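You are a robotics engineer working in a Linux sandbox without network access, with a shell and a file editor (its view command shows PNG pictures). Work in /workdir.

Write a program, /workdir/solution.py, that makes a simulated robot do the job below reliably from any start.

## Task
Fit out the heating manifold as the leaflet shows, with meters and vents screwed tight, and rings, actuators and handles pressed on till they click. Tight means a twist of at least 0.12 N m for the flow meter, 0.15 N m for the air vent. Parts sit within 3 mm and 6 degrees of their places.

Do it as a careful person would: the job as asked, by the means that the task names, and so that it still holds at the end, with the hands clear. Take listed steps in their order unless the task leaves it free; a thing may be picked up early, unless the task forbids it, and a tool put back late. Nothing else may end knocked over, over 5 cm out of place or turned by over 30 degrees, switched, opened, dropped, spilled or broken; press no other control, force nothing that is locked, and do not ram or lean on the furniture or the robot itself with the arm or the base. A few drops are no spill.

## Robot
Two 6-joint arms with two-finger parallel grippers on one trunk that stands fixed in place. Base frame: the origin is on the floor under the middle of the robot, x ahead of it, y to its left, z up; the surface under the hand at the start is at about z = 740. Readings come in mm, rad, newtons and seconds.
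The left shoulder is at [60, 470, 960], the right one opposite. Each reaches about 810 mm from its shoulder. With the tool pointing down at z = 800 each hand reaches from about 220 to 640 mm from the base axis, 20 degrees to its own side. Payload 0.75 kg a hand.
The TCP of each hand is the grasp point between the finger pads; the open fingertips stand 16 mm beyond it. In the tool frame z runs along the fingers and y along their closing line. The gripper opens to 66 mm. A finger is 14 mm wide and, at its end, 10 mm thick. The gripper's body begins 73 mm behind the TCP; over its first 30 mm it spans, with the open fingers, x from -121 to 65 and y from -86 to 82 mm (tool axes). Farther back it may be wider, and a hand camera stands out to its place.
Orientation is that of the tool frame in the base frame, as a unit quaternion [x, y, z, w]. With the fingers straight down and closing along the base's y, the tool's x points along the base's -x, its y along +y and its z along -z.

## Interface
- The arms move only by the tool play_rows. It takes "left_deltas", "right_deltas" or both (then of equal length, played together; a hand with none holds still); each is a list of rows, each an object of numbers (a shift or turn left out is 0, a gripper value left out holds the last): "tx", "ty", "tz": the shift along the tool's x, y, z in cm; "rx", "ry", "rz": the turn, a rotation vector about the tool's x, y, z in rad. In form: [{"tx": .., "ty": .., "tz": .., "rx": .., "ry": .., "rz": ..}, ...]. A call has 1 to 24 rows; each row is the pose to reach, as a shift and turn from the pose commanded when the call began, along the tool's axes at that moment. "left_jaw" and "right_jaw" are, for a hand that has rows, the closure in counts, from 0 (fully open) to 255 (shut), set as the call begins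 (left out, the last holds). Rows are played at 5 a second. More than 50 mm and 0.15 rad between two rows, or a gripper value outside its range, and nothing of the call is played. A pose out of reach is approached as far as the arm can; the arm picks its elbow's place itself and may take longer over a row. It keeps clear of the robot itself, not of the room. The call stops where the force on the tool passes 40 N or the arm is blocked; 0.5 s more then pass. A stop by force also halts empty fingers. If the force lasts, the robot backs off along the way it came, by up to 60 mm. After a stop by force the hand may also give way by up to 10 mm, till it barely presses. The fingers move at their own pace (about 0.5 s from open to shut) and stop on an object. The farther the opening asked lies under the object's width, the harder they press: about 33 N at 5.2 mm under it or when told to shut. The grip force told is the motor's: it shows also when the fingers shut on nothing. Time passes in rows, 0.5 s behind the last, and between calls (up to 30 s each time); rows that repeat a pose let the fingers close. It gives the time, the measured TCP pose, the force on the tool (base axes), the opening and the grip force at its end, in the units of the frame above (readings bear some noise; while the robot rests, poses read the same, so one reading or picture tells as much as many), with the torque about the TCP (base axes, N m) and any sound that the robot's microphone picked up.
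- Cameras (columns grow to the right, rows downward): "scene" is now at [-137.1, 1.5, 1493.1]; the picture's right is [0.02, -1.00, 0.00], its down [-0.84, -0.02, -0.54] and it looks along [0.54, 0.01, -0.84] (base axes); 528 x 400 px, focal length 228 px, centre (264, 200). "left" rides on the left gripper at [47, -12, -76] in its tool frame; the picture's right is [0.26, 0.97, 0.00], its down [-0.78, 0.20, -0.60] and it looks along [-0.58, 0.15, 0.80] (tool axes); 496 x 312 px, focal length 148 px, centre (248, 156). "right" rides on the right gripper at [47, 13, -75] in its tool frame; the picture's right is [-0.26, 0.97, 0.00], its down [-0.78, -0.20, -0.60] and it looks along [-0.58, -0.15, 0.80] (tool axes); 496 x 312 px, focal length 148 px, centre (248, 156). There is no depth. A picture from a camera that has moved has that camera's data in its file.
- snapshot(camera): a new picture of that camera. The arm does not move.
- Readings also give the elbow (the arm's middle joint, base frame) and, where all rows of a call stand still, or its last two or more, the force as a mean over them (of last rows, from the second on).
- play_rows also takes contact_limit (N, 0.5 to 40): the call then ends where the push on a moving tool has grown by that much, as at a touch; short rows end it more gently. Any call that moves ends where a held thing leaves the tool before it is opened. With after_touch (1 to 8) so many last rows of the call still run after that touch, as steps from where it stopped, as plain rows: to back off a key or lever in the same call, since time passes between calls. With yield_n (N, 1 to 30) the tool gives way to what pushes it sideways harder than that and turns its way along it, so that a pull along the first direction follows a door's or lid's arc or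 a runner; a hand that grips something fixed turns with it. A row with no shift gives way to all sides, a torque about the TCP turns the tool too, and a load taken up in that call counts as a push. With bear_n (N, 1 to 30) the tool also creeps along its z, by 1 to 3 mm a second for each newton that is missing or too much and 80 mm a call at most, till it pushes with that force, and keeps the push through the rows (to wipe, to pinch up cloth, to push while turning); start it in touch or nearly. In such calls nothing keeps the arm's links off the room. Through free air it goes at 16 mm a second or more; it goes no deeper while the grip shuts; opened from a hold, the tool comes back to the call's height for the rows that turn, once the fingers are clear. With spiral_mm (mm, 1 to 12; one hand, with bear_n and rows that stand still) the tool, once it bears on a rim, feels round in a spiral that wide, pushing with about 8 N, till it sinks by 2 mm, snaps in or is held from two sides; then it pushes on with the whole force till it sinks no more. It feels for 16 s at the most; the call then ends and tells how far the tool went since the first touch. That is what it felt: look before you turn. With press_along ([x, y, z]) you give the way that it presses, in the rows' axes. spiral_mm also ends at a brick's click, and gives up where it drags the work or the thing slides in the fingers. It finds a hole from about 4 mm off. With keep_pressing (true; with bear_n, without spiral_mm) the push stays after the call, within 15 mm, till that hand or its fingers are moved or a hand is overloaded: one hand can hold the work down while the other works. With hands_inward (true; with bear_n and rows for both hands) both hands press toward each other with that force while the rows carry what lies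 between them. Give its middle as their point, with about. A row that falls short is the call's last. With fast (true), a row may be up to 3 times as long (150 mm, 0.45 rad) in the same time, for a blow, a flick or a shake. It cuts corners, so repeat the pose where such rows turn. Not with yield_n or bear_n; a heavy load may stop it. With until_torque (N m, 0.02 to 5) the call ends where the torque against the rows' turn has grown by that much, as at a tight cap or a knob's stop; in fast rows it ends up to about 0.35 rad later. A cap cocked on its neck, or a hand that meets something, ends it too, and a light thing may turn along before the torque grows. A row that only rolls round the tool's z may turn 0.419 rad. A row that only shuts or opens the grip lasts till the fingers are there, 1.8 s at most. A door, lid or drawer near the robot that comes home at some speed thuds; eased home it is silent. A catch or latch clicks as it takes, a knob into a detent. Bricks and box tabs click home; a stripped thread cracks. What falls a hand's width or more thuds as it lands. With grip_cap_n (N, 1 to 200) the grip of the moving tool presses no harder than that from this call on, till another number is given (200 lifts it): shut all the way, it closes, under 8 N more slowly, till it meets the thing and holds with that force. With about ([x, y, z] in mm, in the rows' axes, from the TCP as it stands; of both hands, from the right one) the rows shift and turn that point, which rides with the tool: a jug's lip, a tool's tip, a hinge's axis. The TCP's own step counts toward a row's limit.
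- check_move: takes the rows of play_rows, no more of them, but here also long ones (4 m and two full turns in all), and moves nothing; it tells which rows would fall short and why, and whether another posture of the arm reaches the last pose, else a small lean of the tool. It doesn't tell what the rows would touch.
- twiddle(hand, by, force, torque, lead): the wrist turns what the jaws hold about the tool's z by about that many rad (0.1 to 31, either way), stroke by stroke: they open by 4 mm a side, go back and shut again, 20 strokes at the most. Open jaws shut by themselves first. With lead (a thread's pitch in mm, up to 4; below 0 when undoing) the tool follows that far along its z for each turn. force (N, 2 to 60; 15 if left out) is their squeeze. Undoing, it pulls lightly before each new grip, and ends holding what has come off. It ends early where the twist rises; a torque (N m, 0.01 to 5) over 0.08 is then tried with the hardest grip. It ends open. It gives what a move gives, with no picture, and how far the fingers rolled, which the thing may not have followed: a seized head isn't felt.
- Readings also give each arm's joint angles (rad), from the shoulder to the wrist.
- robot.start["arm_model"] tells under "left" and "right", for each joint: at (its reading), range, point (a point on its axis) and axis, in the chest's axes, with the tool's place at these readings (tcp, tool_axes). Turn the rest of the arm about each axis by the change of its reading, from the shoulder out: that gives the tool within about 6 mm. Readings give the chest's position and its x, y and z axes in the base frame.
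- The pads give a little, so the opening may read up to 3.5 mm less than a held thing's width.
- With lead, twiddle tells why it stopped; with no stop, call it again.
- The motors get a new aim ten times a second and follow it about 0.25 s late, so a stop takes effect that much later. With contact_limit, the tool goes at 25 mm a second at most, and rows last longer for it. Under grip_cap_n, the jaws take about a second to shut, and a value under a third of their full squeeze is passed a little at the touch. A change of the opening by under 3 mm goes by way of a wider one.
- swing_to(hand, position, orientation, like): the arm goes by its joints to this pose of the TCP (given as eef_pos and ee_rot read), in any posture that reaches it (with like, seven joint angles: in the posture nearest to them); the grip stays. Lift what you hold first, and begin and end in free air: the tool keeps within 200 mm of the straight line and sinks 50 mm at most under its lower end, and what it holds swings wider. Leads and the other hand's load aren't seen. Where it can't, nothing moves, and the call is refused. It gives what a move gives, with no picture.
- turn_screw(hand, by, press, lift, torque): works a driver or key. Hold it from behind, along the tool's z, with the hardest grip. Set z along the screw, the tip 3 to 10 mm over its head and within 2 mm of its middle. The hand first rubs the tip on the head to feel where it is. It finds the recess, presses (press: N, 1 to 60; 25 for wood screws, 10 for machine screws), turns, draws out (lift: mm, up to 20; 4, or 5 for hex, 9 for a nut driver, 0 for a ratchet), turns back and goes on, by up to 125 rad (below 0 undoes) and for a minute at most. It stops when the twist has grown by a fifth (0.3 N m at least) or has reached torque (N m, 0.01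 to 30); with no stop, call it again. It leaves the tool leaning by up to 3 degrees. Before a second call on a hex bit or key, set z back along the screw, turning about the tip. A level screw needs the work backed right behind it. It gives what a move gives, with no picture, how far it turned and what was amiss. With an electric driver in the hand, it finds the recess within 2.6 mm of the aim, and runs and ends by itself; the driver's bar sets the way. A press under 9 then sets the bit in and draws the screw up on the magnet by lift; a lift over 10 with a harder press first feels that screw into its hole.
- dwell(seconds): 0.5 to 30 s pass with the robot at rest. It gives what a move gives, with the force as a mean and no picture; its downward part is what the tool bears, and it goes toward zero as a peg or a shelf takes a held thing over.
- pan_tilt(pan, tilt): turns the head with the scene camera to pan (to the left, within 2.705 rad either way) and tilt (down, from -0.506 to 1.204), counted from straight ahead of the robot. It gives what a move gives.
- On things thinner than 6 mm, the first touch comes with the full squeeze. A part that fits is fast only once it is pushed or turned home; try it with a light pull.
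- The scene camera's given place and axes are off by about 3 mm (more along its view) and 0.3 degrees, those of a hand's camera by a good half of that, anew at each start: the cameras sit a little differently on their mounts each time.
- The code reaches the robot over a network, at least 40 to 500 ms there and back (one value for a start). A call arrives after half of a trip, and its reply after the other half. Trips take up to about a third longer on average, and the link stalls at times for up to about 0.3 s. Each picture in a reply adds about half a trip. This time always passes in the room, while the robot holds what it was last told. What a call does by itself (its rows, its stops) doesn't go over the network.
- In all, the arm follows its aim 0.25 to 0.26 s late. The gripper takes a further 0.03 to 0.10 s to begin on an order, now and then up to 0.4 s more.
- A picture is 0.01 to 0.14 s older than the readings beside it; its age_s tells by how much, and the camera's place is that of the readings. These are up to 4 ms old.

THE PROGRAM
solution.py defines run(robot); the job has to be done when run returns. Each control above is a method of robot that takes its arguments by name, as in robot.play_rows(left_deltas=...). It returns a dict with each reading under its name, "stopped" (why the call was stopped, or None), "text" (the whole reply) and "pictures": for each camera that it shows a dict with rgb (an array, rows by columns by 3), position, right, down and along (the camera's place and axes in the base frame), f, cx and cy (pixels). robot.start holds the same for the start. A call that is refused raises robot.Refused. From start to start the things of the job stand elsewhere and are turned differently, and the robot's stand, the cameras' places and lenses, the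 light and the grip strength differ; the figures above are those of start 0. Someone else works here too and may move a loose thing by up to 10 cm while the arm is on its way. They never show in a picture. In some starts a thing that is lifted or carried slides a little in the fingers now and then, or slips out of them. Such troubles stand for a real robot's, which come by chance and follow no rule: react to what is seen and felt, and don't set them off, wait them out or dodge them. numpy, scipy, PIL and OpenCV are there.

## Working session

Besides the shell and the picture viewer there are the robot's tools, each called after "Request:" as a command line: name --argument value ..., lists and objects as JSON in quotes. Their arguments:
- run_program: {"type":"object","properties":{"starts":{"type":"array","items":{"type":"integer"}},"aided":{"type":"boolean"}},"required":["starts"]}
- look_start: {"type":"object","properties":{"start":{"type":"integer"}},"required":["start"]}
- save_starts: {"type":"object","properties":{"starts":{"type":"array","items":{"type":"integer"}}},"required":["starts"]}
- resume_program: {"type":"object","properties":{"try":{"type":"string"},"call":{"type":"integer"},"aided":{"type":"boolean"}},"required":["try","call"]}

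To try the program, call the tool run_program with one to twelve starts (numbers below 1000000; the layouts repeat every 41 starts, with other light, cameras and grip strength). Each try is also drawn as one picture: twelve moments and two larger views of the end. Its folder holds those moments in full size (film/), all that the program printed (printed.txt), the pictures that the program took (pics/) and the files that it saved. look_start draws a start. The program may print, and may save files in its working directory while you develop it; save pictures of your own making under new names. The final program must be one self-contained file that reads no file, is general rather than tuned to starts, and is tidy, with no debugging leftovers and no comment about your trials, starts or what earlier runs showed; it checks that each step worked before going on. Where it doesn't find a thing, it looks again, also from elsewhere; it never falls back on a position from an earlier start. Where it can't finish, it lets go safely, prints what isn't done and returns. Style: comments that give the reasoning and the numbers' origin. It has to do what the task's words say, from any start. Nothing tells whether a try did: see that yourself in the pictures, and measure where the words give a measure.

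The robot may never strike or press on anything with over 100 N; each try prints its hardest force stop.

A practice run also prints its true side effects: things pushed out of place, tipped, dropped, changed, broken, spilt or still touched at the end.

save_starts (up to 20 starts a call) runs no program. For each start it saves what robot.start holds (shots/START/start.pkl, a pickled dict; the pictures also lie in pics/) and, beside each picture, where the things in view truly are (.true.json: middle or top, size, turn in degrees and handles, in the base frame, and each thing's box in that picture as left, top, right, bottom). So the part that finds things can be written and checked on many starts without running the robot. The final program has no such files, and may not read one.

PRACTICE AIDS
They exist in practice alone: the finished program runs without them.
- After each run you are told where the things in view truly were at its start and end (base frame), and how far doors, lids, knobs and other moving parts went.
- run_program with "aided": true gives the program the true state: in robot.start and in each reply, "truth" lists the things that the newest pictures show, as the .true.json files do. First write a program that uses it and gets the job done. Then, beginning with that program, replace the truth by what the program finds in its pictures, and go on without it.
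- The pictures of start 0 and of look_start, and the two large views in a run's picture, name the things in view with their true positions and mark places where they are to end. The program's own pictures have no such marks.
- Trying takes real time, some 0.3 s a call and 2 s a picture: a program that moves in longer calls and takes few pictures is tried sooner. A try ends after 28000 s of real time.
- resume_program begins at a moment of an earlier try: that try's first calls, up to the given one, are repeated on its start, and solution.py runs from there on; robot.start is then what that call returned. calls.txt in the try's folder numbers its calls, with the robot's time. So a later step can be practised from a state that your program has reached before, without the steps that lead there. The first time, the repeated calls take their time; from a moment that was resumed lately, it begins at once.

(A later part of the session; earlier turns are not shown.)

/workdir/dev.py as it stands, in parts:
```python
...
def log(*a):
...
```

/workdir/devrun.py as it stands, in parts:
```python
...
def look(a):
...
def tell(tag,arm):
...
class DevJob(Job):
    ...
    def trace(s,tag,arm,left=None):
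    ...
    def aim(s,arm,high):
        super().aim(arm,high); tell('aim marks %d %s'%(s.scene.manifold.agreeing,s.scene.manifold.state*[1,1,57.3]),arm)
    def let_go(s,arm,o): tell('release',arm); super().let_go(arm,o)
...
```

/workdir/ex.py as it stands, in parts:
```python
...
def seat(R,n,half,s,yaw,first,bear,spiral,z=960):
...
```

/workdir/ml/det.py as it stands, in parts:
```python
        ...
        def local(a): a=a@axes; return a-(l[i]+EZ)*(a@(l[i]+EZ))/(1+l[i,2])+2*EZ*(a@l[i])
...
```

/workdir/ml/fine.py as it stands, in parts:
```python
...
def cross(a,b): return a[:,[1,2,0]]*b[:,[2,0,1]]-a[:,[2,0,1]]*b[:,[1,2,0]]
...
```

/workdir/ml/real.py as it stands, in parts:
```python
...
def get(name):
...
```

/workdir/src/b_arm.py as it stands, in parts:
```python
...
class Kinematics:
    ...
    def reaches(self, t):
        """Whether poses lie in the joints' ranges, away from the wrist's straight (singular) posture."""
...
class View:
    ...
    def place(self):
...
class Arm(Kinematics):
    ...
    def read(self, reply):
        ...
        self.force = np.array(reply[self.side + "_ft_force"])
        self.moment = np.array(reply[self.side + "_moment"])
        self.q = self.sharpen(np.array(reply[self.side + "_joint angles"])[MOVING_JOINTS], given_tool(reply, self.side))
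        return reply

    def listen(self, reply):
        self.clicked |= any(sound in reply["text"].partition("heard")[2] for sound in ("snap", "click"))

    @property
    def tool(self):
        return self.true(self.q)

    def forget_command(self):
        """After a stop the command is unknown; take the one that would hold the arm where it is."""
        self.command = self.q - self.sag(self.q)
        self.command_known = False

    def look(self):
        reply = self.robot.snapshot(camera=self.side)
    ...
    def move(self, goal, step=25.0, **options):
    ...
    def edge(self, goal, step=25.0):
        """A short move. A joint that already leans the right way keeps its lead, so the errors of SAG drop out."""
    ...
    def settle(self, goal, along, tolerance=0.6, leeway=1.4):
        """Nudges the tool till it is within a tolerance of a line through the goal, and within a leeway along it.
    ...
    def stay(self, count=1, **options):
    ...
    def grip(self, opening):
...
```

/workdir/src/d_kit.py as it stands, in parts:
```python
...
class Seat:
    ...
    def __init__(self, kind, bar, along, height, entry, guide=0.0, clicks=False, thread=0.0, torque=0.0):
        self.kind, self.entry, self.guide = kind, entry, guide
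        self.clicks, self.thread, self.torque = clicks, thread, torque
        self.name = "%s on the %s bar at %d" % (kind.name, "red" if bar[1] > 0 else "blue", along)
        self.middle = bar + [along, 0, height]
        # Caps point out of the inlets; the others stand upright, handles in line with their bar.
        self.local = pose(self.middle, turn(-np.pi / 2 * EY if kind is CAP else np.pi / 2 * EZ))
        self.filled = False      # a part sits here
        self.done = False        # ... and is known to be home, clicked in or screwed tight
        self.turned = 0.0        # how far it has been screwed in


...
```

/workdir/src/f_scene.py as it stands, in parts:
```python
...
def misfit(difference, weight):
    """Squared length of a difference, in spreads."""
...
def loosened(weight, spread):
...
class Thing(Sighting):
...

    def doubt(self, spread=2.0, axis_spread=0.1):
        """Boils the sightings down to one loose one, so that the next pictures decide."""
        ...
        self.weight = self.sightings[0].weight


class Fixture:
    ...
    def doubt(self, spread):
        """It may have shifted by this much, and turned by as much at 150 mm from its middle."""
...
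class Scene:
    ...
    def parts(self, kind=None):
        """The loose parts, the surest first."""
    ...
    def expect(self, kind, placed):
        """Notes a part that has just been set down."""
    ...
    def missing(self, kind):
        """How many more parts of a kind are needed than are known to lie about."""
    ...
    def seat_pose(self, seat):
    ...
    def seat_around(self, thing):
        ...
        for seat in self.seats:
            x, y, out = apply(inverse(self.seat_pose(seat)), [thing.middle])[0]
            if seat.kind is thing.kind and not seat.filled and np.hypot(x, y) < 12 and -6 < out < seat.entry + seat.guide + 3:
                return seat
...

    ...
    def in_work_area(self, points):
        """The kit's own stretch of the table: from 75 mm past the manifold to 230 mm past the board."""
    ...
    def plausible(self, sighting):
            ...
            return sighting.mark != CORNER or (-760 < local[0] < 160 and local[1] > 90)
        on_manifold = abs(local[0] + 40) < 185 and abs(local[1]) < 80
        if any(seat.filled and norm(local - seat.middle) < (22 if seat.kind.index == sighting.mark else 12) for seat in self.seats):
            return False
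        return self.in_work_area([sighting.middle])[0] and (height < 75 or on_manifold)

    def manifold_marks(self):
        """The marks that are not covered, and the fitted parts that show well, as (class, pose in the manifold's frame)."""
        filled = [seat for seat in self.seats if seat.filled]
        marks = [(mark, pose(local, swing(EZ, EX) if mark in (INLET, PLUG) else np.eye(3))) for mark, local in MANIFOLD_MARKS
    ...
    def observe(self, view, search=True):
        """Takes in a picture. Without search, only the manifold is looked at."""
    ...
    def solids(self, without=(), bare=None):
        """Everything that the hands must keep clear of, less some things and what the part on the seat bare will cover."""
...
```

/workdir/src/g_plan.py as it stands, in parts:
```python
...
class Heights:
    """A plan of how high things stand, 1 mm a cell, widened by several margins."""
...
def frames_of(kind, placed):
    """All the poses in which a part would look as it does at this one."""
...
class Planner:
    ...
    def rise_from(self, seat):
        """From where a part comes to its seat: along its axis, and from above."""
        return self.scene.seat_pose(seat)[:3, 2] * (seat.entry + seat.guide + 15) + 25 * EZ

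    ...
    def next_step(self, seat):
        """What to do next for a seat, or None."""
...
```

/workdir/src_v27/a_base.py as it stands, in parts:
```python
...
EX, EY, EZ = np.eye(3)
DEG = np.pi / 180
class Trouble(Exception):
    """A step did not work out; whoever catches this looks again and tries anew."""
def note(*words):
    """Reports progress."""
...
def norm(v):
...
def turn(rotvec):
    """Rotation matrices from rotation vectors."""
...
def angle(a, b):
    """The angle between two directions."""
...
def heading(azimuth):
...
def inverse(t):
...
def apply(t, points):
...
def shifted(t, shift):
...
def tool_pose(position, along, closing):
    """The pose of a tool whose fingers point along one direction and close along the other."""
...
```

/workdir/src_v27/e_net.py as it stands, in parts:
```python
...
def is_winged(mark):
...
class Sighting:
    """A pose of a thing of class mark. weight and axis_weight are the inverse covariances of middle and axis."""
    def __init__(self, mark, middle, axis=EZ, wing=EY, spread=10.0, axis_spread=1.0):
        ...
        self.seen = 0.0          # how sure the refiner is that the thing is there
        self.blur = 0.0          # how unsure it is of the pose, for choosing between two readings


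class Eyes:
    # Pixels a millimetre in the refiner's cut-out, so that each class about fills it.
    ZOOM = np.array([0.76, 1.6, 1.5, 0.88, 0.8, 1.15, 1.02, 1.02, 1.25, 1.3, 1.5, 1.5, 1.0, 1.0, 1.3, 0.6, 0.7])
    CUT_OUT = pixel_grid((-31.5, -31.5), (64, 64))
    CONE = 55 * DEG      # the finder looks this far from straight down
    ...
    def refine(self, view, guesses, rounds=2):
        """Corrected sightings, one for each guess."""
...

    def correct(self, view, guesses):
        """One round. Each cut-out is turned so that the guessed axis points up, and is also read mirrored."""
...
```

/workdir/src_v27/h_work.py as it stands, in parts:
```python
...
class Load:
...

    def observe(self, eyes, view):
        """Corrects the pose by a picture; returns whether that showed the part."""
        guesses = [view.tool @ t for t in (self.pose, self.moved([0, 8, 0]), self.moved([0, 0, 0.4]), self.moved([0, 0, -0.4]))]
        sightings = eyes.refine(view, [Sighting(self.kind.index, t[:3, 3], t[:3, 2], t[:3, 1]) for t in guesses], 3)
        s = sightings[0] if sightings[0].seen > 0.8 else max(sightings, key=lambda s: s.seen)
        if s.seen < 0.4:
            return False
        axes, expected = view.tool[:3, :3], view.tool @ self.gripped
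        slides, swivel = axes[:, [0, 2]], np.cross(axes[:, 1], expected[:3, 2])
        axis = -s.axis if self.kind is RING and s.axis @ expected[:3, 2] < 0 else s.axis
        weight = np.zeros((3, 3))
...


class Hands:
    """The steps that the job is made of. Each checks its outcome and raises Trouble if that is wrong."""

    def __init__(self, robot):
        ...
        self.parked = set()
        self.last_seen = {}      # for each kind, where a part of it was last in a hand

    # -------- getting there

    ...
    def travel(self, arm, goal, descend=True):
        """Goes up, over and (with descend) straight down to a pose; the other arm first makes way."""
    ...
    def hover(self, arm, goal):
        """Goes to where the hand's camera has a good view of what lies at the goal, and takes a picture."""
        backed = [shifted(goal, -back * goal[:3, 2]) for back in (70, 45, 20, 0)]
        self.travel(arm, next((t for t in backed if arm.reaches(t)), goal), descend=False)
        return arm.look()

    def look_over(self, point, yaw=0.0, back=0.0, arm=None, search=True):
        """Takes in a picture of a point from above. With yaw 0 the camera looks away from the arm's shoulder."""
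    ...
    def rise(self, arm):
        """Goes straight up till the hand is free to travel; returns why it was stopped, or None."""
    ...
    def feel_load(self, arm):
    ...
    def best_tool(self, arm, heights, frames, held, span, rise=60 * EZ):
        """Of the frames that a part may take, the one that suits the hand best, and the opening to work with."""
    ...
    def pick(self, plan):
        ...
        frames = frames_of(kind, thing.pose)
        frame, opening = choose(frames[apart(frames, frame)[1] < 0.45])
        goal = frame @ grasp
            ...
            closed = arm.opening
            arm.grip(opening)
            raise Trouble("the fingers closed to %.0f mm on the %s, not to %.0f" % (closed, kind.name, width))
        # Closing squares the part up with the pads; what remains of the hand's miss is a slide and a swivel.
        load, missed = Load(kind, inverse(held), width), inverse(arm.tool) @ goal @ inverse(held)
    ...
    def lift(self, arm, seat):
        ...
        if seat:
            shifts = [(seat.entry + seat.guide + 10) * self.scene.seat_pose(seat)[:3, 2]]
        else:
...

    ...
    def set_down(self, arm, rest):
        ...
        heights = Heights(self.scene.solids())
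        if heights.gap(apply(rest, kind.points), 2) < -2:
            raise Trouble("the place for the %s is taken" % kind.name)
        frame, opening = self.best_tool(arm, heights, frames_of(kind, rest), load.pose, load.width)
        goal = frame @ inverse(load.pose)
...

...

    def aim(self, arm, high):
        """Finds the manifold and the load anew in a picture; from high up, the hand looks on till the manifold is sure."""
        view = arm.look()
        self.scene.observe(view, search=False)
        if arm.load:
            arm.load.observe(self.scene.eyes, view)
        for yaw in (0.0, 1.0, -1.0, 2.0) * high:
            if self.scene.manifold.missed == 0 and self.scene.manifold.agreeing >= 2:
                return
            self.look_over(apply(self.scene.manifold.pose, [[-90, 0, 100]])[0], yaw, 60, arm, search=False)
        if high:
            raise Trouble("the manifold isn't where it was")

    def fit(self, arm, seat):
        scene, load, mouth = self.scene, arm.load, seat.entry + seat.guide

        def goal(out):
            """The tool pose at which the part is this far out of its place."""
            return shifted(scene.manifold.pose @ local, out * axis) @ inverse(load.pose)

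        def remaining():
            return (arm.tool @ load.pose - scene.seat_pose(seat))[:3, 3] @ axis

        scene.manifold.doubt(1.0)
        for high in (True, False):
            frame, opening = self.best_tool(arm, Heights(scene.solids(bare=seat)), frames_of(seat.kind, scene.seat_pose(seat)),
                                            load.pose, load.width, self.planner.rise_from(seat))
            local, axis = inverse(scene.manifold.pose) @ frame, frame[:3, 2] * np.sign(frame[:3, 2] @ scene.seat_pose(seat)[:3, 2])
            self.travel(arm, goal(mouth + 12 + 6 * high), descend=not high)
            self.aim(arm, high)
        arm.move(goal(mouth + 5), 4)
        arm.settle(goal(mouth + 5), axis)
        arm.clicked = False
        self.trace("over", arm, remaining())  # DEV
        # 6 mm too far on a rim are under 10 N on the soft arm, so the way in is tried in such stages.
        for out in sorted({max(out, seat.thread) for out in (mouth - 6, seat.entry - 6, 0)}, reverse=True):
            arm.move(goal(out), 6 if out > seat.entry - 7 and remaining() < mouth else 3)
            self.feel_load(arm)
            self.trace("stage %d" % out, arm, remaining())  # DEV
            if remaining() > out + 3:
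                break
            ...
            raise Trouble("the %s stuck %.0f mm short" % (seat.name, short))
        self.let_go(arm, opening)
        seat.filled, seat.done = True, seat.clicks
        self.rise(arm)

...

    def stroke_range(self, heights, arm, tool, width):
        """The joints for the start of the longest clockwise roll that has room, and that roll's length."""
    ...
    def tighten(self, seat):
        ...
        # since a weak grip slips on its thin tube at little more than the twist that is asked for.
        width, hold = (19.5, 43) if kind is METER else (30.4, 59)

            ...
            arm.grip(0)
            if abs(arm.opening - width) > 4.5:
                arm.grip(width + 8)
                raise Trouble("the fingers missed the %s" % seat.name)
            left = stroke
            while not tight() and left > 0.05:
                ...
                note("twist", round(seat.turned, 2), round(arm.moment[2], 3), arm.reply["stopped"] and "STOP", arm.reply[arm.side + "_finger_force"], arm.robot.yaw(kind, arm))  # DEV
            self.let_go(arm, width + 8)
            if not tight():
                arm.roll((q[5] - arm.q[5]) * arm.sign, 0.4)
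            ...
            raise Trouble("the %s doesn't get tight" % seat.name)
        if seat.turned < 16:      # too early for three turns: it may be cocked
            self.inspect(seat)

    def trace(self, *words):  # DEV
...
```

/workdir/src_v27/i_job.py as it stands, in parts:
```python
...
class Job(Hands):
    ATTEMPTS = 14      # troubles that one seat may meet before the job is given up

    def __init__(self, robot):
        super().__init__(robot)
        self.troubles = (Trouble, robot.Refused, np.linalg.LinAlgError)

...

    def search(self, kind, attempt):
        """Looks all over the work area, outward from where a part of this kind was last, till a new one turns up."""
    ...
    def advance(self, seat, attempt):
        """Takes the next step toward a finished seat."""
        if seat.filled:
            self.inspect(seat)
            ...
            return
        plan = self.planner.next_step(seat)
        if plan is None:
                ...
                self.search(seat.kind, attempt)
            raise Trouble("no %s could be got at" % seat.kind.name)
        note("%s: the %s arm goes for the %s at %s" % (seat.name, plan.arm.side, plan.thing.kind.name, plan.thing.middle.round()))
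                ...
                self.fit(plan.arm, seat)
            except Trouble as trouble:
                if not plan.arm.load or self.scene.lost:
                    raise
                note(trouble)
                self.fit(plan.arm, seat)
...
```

```bash
cd /workdir; cat > ed.py <<'E'
def sub(f,a,b,n=1):
    s=open(f).read(); assert s.count(a)==n,(f,a,s.count(a)); open(f,'w').write(s.replace(a,b))
def between(f,a,b,new):
    s=open(f).read(); assert s.count(a)==1,(f,a,s.count(a)); i=s.index(a); j=s.index(b,i); open(f,'w').write(s[:i]+new+s[j:])
A,B,C,D,E,F,G,H,I=('/workdir/src/%s.py'%n for n in('a_base','b_arm','c_calib','d_kit','e_net','f_scene','g_plan','h_work','i_job'))
E
python - <<'X'
from ed import *
sub(E,'''    def correct(self, view''','''    def best_reading(self, view, kind, poses):
        """The surest and sharpest sighting of a part from several guessed poses; the first has a head start."""
        sightings = self.refine(view, [Sighting(kind.index, t[:3, 3], t[:3, 2], t[:3, 1]) for t in poses], 4)
        return min(sightings, key=lambda s: s.blur - 4 * np.log(s.seen) - (s is sightings[0]))

    def correct(self, view''')
sub(E,'''        self.blur = 0.0          # how unsure it is of the pose, for choosing between two readings
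''','''        self.blur = 0.0          # how unsure it is of the pose, for choosing between two readings

    @property
    def pose(self):
        """A round part's y is taken level, as fingers can best close on it that way."""
        return tool_pose(self.middle, self.axis, self.wing if is_winged(self.mark) else np.cross(EZ, self.axis) + 1e-6 * EY)
''')
between(F,'''    @property
    def pose(self):
        """A round part's''','    def doubt(self, spread=2.0','')
between(F,"        on_manifold = abs(local[0]","        return self.in_work_area([sighting","""        on_manifold = abs(local[0] + 40) < 185 and abs(local[1]) < 80
        if any(seat.filled and norm(local - seat.middle) < (22 if seat.kind.index == sighting.mark else 12) for seat in self.seats):
            return False
        # A bare port looks much like a ring or a cap.
        if (any(norm(local - mark + 4 * EZ) < 9 for _, mark in MANIFOLD_MARKS)
                and not any(seat.kind.index == sighting.mark and norm(local - seat.middle) < 15 for seat in self.seats)):
            return False
""")
between(H,"    def observe(self, eyes, view):","        axes, expected =",'''    def observe(self, eyes, view):
        """Corrects the pose by a picture; returns whether that showed the part."""
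        slid = [self.pose @ pose(share * self.kind.length * EZ) for share in (-0.25, 0.25)]
        swivelled = [self.pose @ pose(np.zeros(3), turn(by * EY)) for by in (-0.4, 0.4, np.pi)]
        s = eyes.best_reading(view, self.kind, view.tool @ np.array([self.pose, *slid, *swivelled]))
        if s.seen < 0.5:
            return False
        if self.kind is not RING and s.axis @ (view.tool @ self.gripped)[:3, 2] < -0.5:      # it was taken end for end
            self.gripped = self.gripped @ pose(np.zeros(3), turn(np.pi * EY))
''')
between(H,"        backed = [shifted(goal, -back","        return arm.look()",'''        backed = shifted(goal, -np.outer([70, 45, 20], goal[:3, 2]))
        backed = backed[arm.reaches(backed) & (apply(backed, BODY)[..., 0].min(-1) > TRUNK_FRONT + 10)]
        self.travel(arm, [*backed, goal][0], descend=False)
''')
sub(H,'''            arm.grip(opening)
            raise Trouble("the fingers closed''','''            arm.grip(opening)
            thing.belief -= 1.5
            raise Trouble("the fingers closed''')
between(H,"        if heights.gap(apply(rest, kind.points), 2) < -2:","        frame, opening =",'''        if heights.gap(apply(rest, kind.points), 2) < -2:
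            raise Trouble("the place for the %s is taken" % kind.name)
''')
between(H,"    def aim(self, arm, high):","    def stroke_range(",'''    def aim(self, arm, high):
        """Finds the manifold and the load anew in a picture, and returns whether the load showed.

        From high up, the hand looks on till the manifold is sure.
        """
        view = arm.look()
        self.scene.observe(view, search=False)
        showed = arm.load and arm.load.observe(self.scene.eyes, view)
        for yaw in (0.0, 1.0, -1.0, 2.0) * high:
            if self.scene.manifold.missed == 0 and self.scene.manifold.agreeing >= 2:
                return showed
            self.look_over(apply(self.scene.manifold.pose, [[-90, 0, 100]])[0], yaw, 60, arm, search=False)
        if high:
            raise Trouble("the manifold isn't where it was")
        return showed

    def line_up(self, arm, seat):
        """Brings the load before its seat, by pictures from two heights; returns its way in and the opening to let go with."""
        scene, load, showed = self.scene, arm.load, False
        scene.manifold.doubt(1.0)
        for high in (True, False):
            frame, opening = self.best_tool(arm, Heights(scene.solids(bare=seat)), frames_of(seat.kind, scene.seat_pose(seat)),
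                                            load.pose, load.width, self.planner.rise_from(seat))
            way = WayIn(scene, arm, seat, frame)
            self.travel(arm, way.goal(seat.mouth + 12 + 6 * high), descend=not high)
            showed |= self.aim(arm, high)
        if not showed or angle((arm.tool @ load.pose)[:3, 2], frame[:3, 2]) > 0.6:
            self.planner.setbacks.append(way.goal(0))
            raise Trouble("the %s isn't in the fingers as it was thought to be" % seat.kind.name)
        return way, opening

    def probe(self, arm, seat, way):
        """One try at the way in. It goes in stages, since 6 mm too far on a rim are only some 10 N on the soft arm."""
        arm.move(way.goal(seat.mouth + 4.5), 4)
        arm.settle(way.goal(seat.mouth + 4.5), way.axis, 0.5, 2.0)
        self.trace("over", arm, way.remaining())  # DEV
        if way.remaining() > seat.mouth + 6.5 and way.resistance() > 10:
            self.suspects.append(self.scene.seat_pose(seat)[:3, 3])
            raise Trouble("something is in the way of the %s" % seat.name)
        for out in sorted({max(out, seat.thread) for out in (seat.mouth - 5.5, seat.entry - 5.5, 0)}, reverse=True):
            if seat.kind is CAP:
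                arm.edge(way.goal(out), 3)
            else:
                arm.move(way.goal(out), 6 if out > seat.entry - 7 and way.remaining() < seat.mouth else 3)
            self.feel_load(arm)
            self.trace("stage %d" % out, arm, way.remaining())  # DEV
            if way.remaining() > out + (1.5 if way.resistance() > 7.5 else 3):
                return

    def fit(self, arm, seat):
        load, near = arm.load, seat.thread + 2.5
        way, opening = self.line_up(arm, seat)
        arm.clicked = False
        # A level push strays up and down by 2 mm, and the robot's spiral sags in it, so a cap is rather tried again and again.
        for up, aside in ((0.5, 0), (2, 0), (-1, 0), (0.5, 1.5), (0.5, -1.5)) if seat.kind is CAP else ((0, 0),):
            way.offset = up * EZ + aside * np.cross(EZ, way.axis)
            self.probe(arm, seat, way)
            if way.remaining() < seat.mouth - 6:
                break
        push = dict(press_along=(-way.axis @ arm.tool[:3, :3]).tolist())
        if way.remaining() > near and not arm.clicked:
            arm.stay(2, bear_n=12, spiral_mm=4.5, **push)
            self.trace("spiral", arm, way.remaining())  # DEV
        for force in (14, 20, 26) if seat.clicks else (8,) if seat.kind is CAP else ():
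            if not arm.clicked and way.remaining() < 6:
                arm.stay(6, bear_n=force, **push)
                self.trace("push %d" % force, arm, way.remaining())  # DEV
        self.scene.manifold.doubt(1.5)
        self.feel_load(arm)
        # A part that stands further out than this may be cocked in its hole.
        if not (arm.clicked if seat.clicks else way.remaining() < near):
            short = way.remaining()
            self.planner.setbacks.append(way.goal(0))
            arm.move(way.goal(seat.mouth + 10), 6)
            load.spreads = np.maximum(load.spreads, [2.0, 2.0, 0.08])
            raise Stuck("the %s stuck %.0f mm short" % (seat.name, short))
        self.let_go(arm, opening)
        seat.filled, seat.done = True, seat.clicks
        self.rise(arm)

    def sits(self, seat, allowed):
        """Whether pictures show a part in its seat, at most so far out; and all that they show of it."""
        scene, sightings, outs, weights = self.scene, [], [], []
        for yaw in (0.0, 1.3, -1.3, 2.2):
            view = self.look_over(scene.seat_pose(seat)[:3, 3], yaw, 70, search=False)
            t = scene.seat_pose(seat)
            cocked = pose(7 * EZ, turn(np.vstack([0 * EZ, 0.45 * heading(np.arange(4) * np.pi / 2)])))
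            s = view and scene.eyes.best_reading(view, seat.kind, [t, *(t @ cocked)])
            if not s or s.seen < 0.5:
                continue
            sightings.append(s)
            # Where on the seat's axis the part is seen, if it is on that axis.
            axis, miss = t[:3, 2], s.middle - t[:3, 3]
            out = axis @ s.weight @ miss / misfit(axis, s.weight)
            self.trace("inspect seen %.2f out %.1f sd %.1f off %.1f tilt %.0f" % (s.seen, out, misfit(axis, s.weight) ** -0.5, misfit(s.middle - t[:3, 3] - out * axis, loosened(s.weight, 1.0)), angle(s.axis, axis) / DEG), seat)  # DEV
            if misfit(miss - out * axis, loosened(s.weight, 1.0)) < 12 and angle(s.axis, axis) < 0.25:
                outs.append(out)
                weights.append(misfit(axis, s.weight))
                if np.average(outs, weights=weights) + (yaw < 2) * sum(weights) ** -0.5 < allowed:
                    return True, sightings
        return False, sightings

    def inspect(self, seat):
        """Makes sure that a part sits in its place, or on its thread; if it doesn't, it counts as loose again."""
        well, sightings = self.sits(seat, 2.6 + 1.6 * seat.thread)
        if not well:
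            seat.filled = seat.done = False
            seat.turned, self.last_seen[seat.kind] = 0.0, self.scene.seat_pose(seat)[:3, 3]
            self.suspects.append(self.last_seen[seat.kind])
            if sightings:
                self.scene.expect(seat.kind, min(sightings, key=lambda s: s.blur).pose)
            raise Trouble("the %s doesn't sit in its place" % seat.name)

''')
sub(H,'''class Hands:''','''class WayIn:
    """The line along which a held part comes to its seat, turned as in a given frame."""

    def __init__(self, scene, arm, seat, frame):
        self.scene, self.arm, self.seat, self.load = scene, arm, seat, arm.load
        self.local, self.axis = inverse(scene.manifold.pose) @ frame, scene.seat_pose(seat)[:3, 2]
        self.offset = np.zeros(3)

    def goal(self, out):
        """The tool pose at which the part is this far out of its place."""
        return shifted(self.scene.manifold.pose @ self.local, out * self.axis + self.offset) @ inverse(self.load.pose)

    def remaining(self):
        return (self.arm.tool @ self.load.pose - self.scene.seat_pose(self.seat))[:3, 3] @ self.axis

    def resistance(self):
        return self.arm.force @ self.axis


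class Stuck(Trouble):
    """A part didn't go in, and is still in the fingers."""


class Hands:''')
sub(H,'''        self.last_seen = {}      # for each kind, where a part of it was last in a hand
''','''        self.last_seen = {}      # for each kind, where a part of it was last in a hand
        self.suspects = []       # points at which something may have gone astray
''')
sub(H,"(seat.entry + seat.guide + 10) * self.scene","(seat.mouth + 10) * self.scene")
sub(G,"(seat.entry + seat.guide + 15)","(seat.mouth + 15)")
sub(F,"seat.entry + seat.guide + 3","seat.mouth + 5")
sub(D,"self.kind, self.entry, self.guide = kind, entry, guide","self.kind, self.entry, self.mouth = kind, entry, entry + guide")
sub(H,"(19.5, 43) if kind is METER","(19.5, 45) if kind is METER")
between(H,"            if abs(arm.opening - width) > 4.5:","            left = stroke",'''            # The fingertips may catch a meter's hexagon, which is up to 6.5 mm wider.
            opening = max(width, arm.opening) + 8
            if not -4.5 < arm.opening - width < 7:
                arm.grip(opening)
                raise Trouble("the fingers missed the %s" % seat.name)
''')
sub(H,"            self.let_go(arm, width + 8)\n","            self.let_go(arm, opening)\n")
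sub(H,'''        if seat.turned < 16:      # too early for three turns: it may be cocked
            self.inspect(seat)
''','''        if seat.turned < 16 and not self.sits(seat, 2.6)[0]:
            raise Trouble("the %s got tight before its three turns" % seat.name)
''')
between(I,"    def search(self, kind, attempt):","        if seat.filled:",'''    def search(self, kind):
        """Looks all over the work area, outward from where a part of this kind was last, till none is missing."""
        board, manifold = self.scene.board.pose, self.scene.manifold.pose
        points = np.vstack([apply(board, [[x, y, 0] for y in (-200, -60, 80, 220, 340) for x in (-130, 10, 150)]),
                            apply(manifold, [[x, y, 0] for x in (-90, 30, 150) for y in (-140, 0, 130)])])
        last, yaw = self.last_seen.get(kind, board[:3, 3]), (0.0, 1.6, -1.6, 2.6)[self.searches % 4]
        self.searches += 1
        for point in [last] + sorted(points, key=lambda point: norm(point - last)):
            self.look_over(point, yaw, 30)
            # What has been seen just once is looked at from other sides, which either bears it out or not.
            for side in (1.2, -1.2):
                for thing in self.scene.parts(kind):
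                    if thing.belief < 1.5:
                        self.look_over(thing.middle, yaw + side, 30)
            if self.scene.missing(kind) <= 0:
                return

    def take_stock(self):
        """A part that has gone astray may lie in the way, so it is sought at once, though only once."""
        while self.suspects:
            point = self.suspects.pop()
            for yaw in (0.0, 1.3):
                self.look_over(point, yaw, 60)
        for kind in KINDS:
            if self.scene.missing(kind) > self.sought[kind]:
                note("looking for a %s" % kind.name)
                self.search(kind)
            self.sought[kind] = max(0, self.scene.missing(kind))

    # -------- going on

    def advance(self, seat, attempt):
        """Takes the next step toward a finished seat."""
''')
between(I,"        plan = self.planner.next_step(seat)","            raise Trouble(\"no %s could",'''        self.take_stock()
        plan = self.planner.next_step(seat)
        if plan is None:
            for thing in self.scene.parts(seat.kind):
                thing.doubt()
                self.look_over(thing.middle, attempt % 3 - 1.0)
            if self.scene.missing(seat.kind) > 0 or attempt % 4 == 3:
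                self.search(seat.kind)
''')
between(I,"            except Trouble as trouble:\n                if not plan.arm.load","                note(trouble)",'''            except Stuck as trouble:
''')
sub(I,"ATTEMPTS = 14 ","ATTEMPTS = 20 ")
sub(I,'''        self.troubles = (Trouble,''','''        self.searches = 0
        self.sought = dict.fromkeys(KINDS, 0)      # how many parts of each kind have been sought in vain
        self.troubles = (Trouble,''')
sub('devrun.py',"        super().aim(arm,high); tell('aim marks %d %s'%(s.scene.manifold.agreeing,s.scene.manifold.state*[1,1,57.3]),arm)","        r=super().aim(arm,high); tell('aim %s marks %d %s'%('' if r else 'UNSEEN',s.scene.manifold.agreeing,s.scene.manifold.state*[1,1,57.3]),arm); return r")
X
grep -n "guide" src/*.py | cut -c1-140; python -c "
import sys; sys.path.insert(0,'/workdir'); import devrun"; cat ml/real.py | head -60 | cut -c1-240
```

```text
src/d_kit.py:104:    guide: the length before that over which it passes loosely over something.
src/d_kit.py:108:    def __init__(self, kind, bar, along, height, entry, guide=0.0, clicks=False, thread=0.0, torque=0.0):
src/d_kit.py:109:        self.kind, self.entry, self.mouth = kind, entry, entry + guide
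src/d_kit.py:123:            + [Seat(RING, RED_BAR, x, 48, 14.5, guide=36, clicks=True) for x in LOOPS]
src/d_kit.py:125:            + [Seat(ACTUATOR, BLUE_BAR, x, 52, 9, guide=17, clicks=True) for x in LOOPS]
"""labels for the real pictures of a run (name) or of a collection (number): truth, evened out by a bundle fit"""
import os; os.environ['OMP_NUM_THREADS']=os.environ['OPENBLAS_NUM_THREADS']='1'
import sys; sys.path.insert(0,'/workdir')
import runlib; from runlib import *
import scipy.sparse as sp, scipy.sparse.linalg as spl
from types import SimpleNamespace as NS
cv2.setNumThreads(1); E=Eyes(); SE=leaflet_steps(); P2=lambda s:pose([s[0],s[1],740],turn(s[2]*EZ))
skew=lambda v:np.array([[0,-v[2],v[1]],[v[2],0,-v[0]],[-v[1],v[0],0]])
def get(name):
    if name.isdigit():
        arms,V,T,G=loadC(int(name)); B=G@pose(np.array([t for t in T if t['name']=='manifold kit board'][0]['centre'])*[1,1,0]+[-.5,0,740]); M=B@pose([0,-437,0],turn(-np.pi/2*EZ))
        st=lambda F:np.array([*F[:2,3],np.arctan2(F[1,0],F[0,0])])
        for v in V: v.truth=T; v.held=None; v.M=st(M); v.full=True
        return V,st(B),G
    arms,V=load_run(name); V=[v for v in V if v.truth is not None]; L=[i for i,v in enumerate(V) if v.tag=='near']
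    for i,v in enumerate(V): v.M=V[min(max(i+1,L[0]),len(V)-1)].manifold.copy(); v.full=False
    B=V[L[0]].boardstate; b=next(t for v in V for t in v.truth if t['name']=='manifold kit board')
    return V,B,P2(B)@inverse(pose([b['centre'][0]-.5,b['centre'][1],740]))
def same(t,u): return t['name']==u['name'] and norm(np.subtract(t['centre'],u['centre']))<1.8 and abs(t['tilt']-u['tilt'])<2.5 and (t['tilt']<3 and 'handle' not in t['name'] or abs((t['yaw']-u['yaw']+180)%360-180)<4)
def held_pose(v,t,G,last):
    k,gr,est=v.held; c=apply(inverse(v.tool)@G,[t['centre']])[0]; ph=np.arange(-180,180,.5)*DEG; R=turn(ph[:,None]*EY)@gr[:3,:3]; tilt=np.arccos(np.clip((v.tool[:3,:3]@R)[:,2,2],-1,1))/DEG
    e=np.abs(tilt-t['tilt']) if k!=1 else np.minimum(np.abs(tilt-t['tilt']),np.abs(180-tilt-t['tilt']))
    if e.min()>5 or abs(c[1]-gr[1,3])>3: return None
    if e[360]<2.6: i=np.argmin((e/.7)**2+(ph/DEG/1.5)**2)
    else:
        C=[i for i in range(720) if e[i]<=e[i-1] and e[i]<e[(i+1)%720] and e[i]<e.min()+1 and (k!=1 or abs(ph[i])<1.6)]
        if not C: return None
        W=[v.tool@pose(c,R[i]) for i in C]; S=E.refine(v,[Sighting(k,w[:3,3],w[:3,2],w[:3,1]) for w in W],3)
        i=C[np.argmin([angle(s.axis,w[:3,2])/DEG/6+.3*s.blur+norm(s.middle-w[:3,3])/4 for s,w in zip(S,W)])]
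    p=np.array([c[0],gr[1,3]*.7+c[1]*.3,c[2]])
    if norm(c-gr[:3,3])<2.2: p[[0,2]]=.55*p[[0,2]]+.45*gr[[0,2],3]
    return pose(p,R[i])
def resolve(V,k,c,t):
    tilt,yaw=t['tilt']*DEG,t['yaw']*DEG; W=sorted([v for v in V if v.shows(c,400) and not v.hides(c)],key=lambda v:norm(v.eye-c))[:8]; S=[]
    if k in(6,7): starts=[(R@EZ,R@heading(np.array(yaw))) for R in [turn(heading(np.array(yaw+np.pi/2*j))*tilt) for j in range(4)]]
    else: starts=[(heading(a)*np.sin(tilt)+EZ*np.cos(tilt),EY) for a in np.arange(8)*np.pi/4]
    fold=lambda a:min(a,np.pi-a) if k==1 else a
    for v in W:
        r=[s for s in E.refine(v,[Sighting(k,c,a,w) for a,w in starts],2) if norm(np.cross(s.middle-c,unit(c-v.eye)))<5 and abs(fold(angle(s.axis,EZ))-fold(tilt))<.45]
        if r: S.append(E.refine(v,[min(r,key=lambda s:s.blur)],1)[0])
    if not S or (len(S)<2 and tilt>1.3): return None
    th=Thing.__new__(Thing); th.mark=k; th.kind=KINDS[k]; th.sightings=S; th.wing=EY; th.fuse_axes()
    a=unit(th.axis*[1,1,0]+1e-9)*np.sin(fold(tilt))+EZ*np.cos(fold(tilt)); err=[min(angle(s.axis,a),angle(-s.axis,a) if k==1 else 9) for s in S]
    return tool_pose(c,a,th.wing if k in(6,7) else np.cross(EZ,a))[:3,:3] if np.mean(np.array(err)<.3)>.55 else None
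def label(name):
    V,B,G=get(name); ST=[]; other=[]
    for i,v in enumerate(V):
        v.parts=[]; v.hand=None
        for t in v.truth:
            if t['name'] not in NAMES:
                if ('pack' in t['name'] or t['name']=='manifold leaflet') and not any(same(t,u) for u in other): other.append(t)
                continue
            k=NAMES.index(t['name']); c=apply(G,[t['centre']])[0]
            if v.held and v.held[0]==k and norm(c-(v.tool@v.held[1])[:3,3])<32: v.hand=t; continue
            s=next((s for s in ST if same(s.t,t)),None)
            if not s: s=NS(t=t,k=k,seen=[],cs=[],R=None,seat=None); ST.append(s)
            s.seen.append(i); s.cs.append(t['centre'])
        if v.held: v.load=NS(kind=KINDS[v.held[0]],pose=v.held[2])
    for s in ST:
        s.c0=np.mean(s.cs,0); s.c=apply(G,[s.c0])[0]; t=s.t; W=[V[i] for i in s.seen]; M=P2(W[len(W)//2].M); l=apply(inverse(M),[s.c])[0]
```

```bash
cd /workdir; tail -3 ml/f2.log; ls ml/*.pkl; wc -l src/*.py; ps aux | grep python | head
```

```text
446026 weights
1000 131 fn 0.027 fp 0.062 |R 0.65 1.4% 2.4 1.1 |S 0.68 1.5% 2.7 1.7 |H 0.57 1.2% 2.4 1.1 |HR 0.77 1.6% 2.8 1.1 |M 0.66 1.8%  VAL |R 0.78 1.8% 3.0 1.3 |S 0.82 1.8% 3.2 1.9 |H 0.73 1.7% 3.3 1.4 |HR 0.92 1.5% 3.5 1.2 |M 0.70 2.5%
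2000 265 fn 0.028 fp 0.052 |R 0.67 1.4% 2.5 1.2 |S 0.71 1.5% 2.8 1.7 |H 0.63 1.3% 2.7 1.2 |HR 0.72 1.4% 2.7 1.2 |M 0.66 1.8%  VAL |R 0.75 1.7% 3.1 1.4 |S 0.77 2.0% 3.2 1.9 |H 0.75 1.8% 3.7 1.6 |HR 0.88 1.8% 3.3 1.3 |M 0.67 2.4%
ml/D.pkl
ml/F.pkl
ml/d1.pkl
ml/f1.pkl
ml/f2.pkl
ml/masks.pkl
ml/w1.pkl
   109 src/a_base.py
   305 src/b_arm.py
   107 src/c_calib.py
   129 src/d_kit.py
   160 src/e_net.py
   331 src/f_scene.py
   386 src/g_plan.py
   500 src/h_work.py
   193 src/i_job.py
  2220 total
agent     8993  0.0  0.1   5392  4196 ?        S    Dec21   0:00 sh -c while pgrep -f "build.py [01]" >/dev/null; do sleep 5; done; python fine.py f2.pkl --init F.pkl --steps 28000 --lr 1.2e-3 --runw 2 --val S116,R027_start129 > f2.log 2>&1; python det.py d2.pkl --init D.pkl --steps 28000 --lr 1.2e-3 --runw 2 --val S116,R027_start129 > d2.log 2>&1
agent    10115  0.0  0.0   4320  2636 ?        S    00:05   0:00 grep python
```

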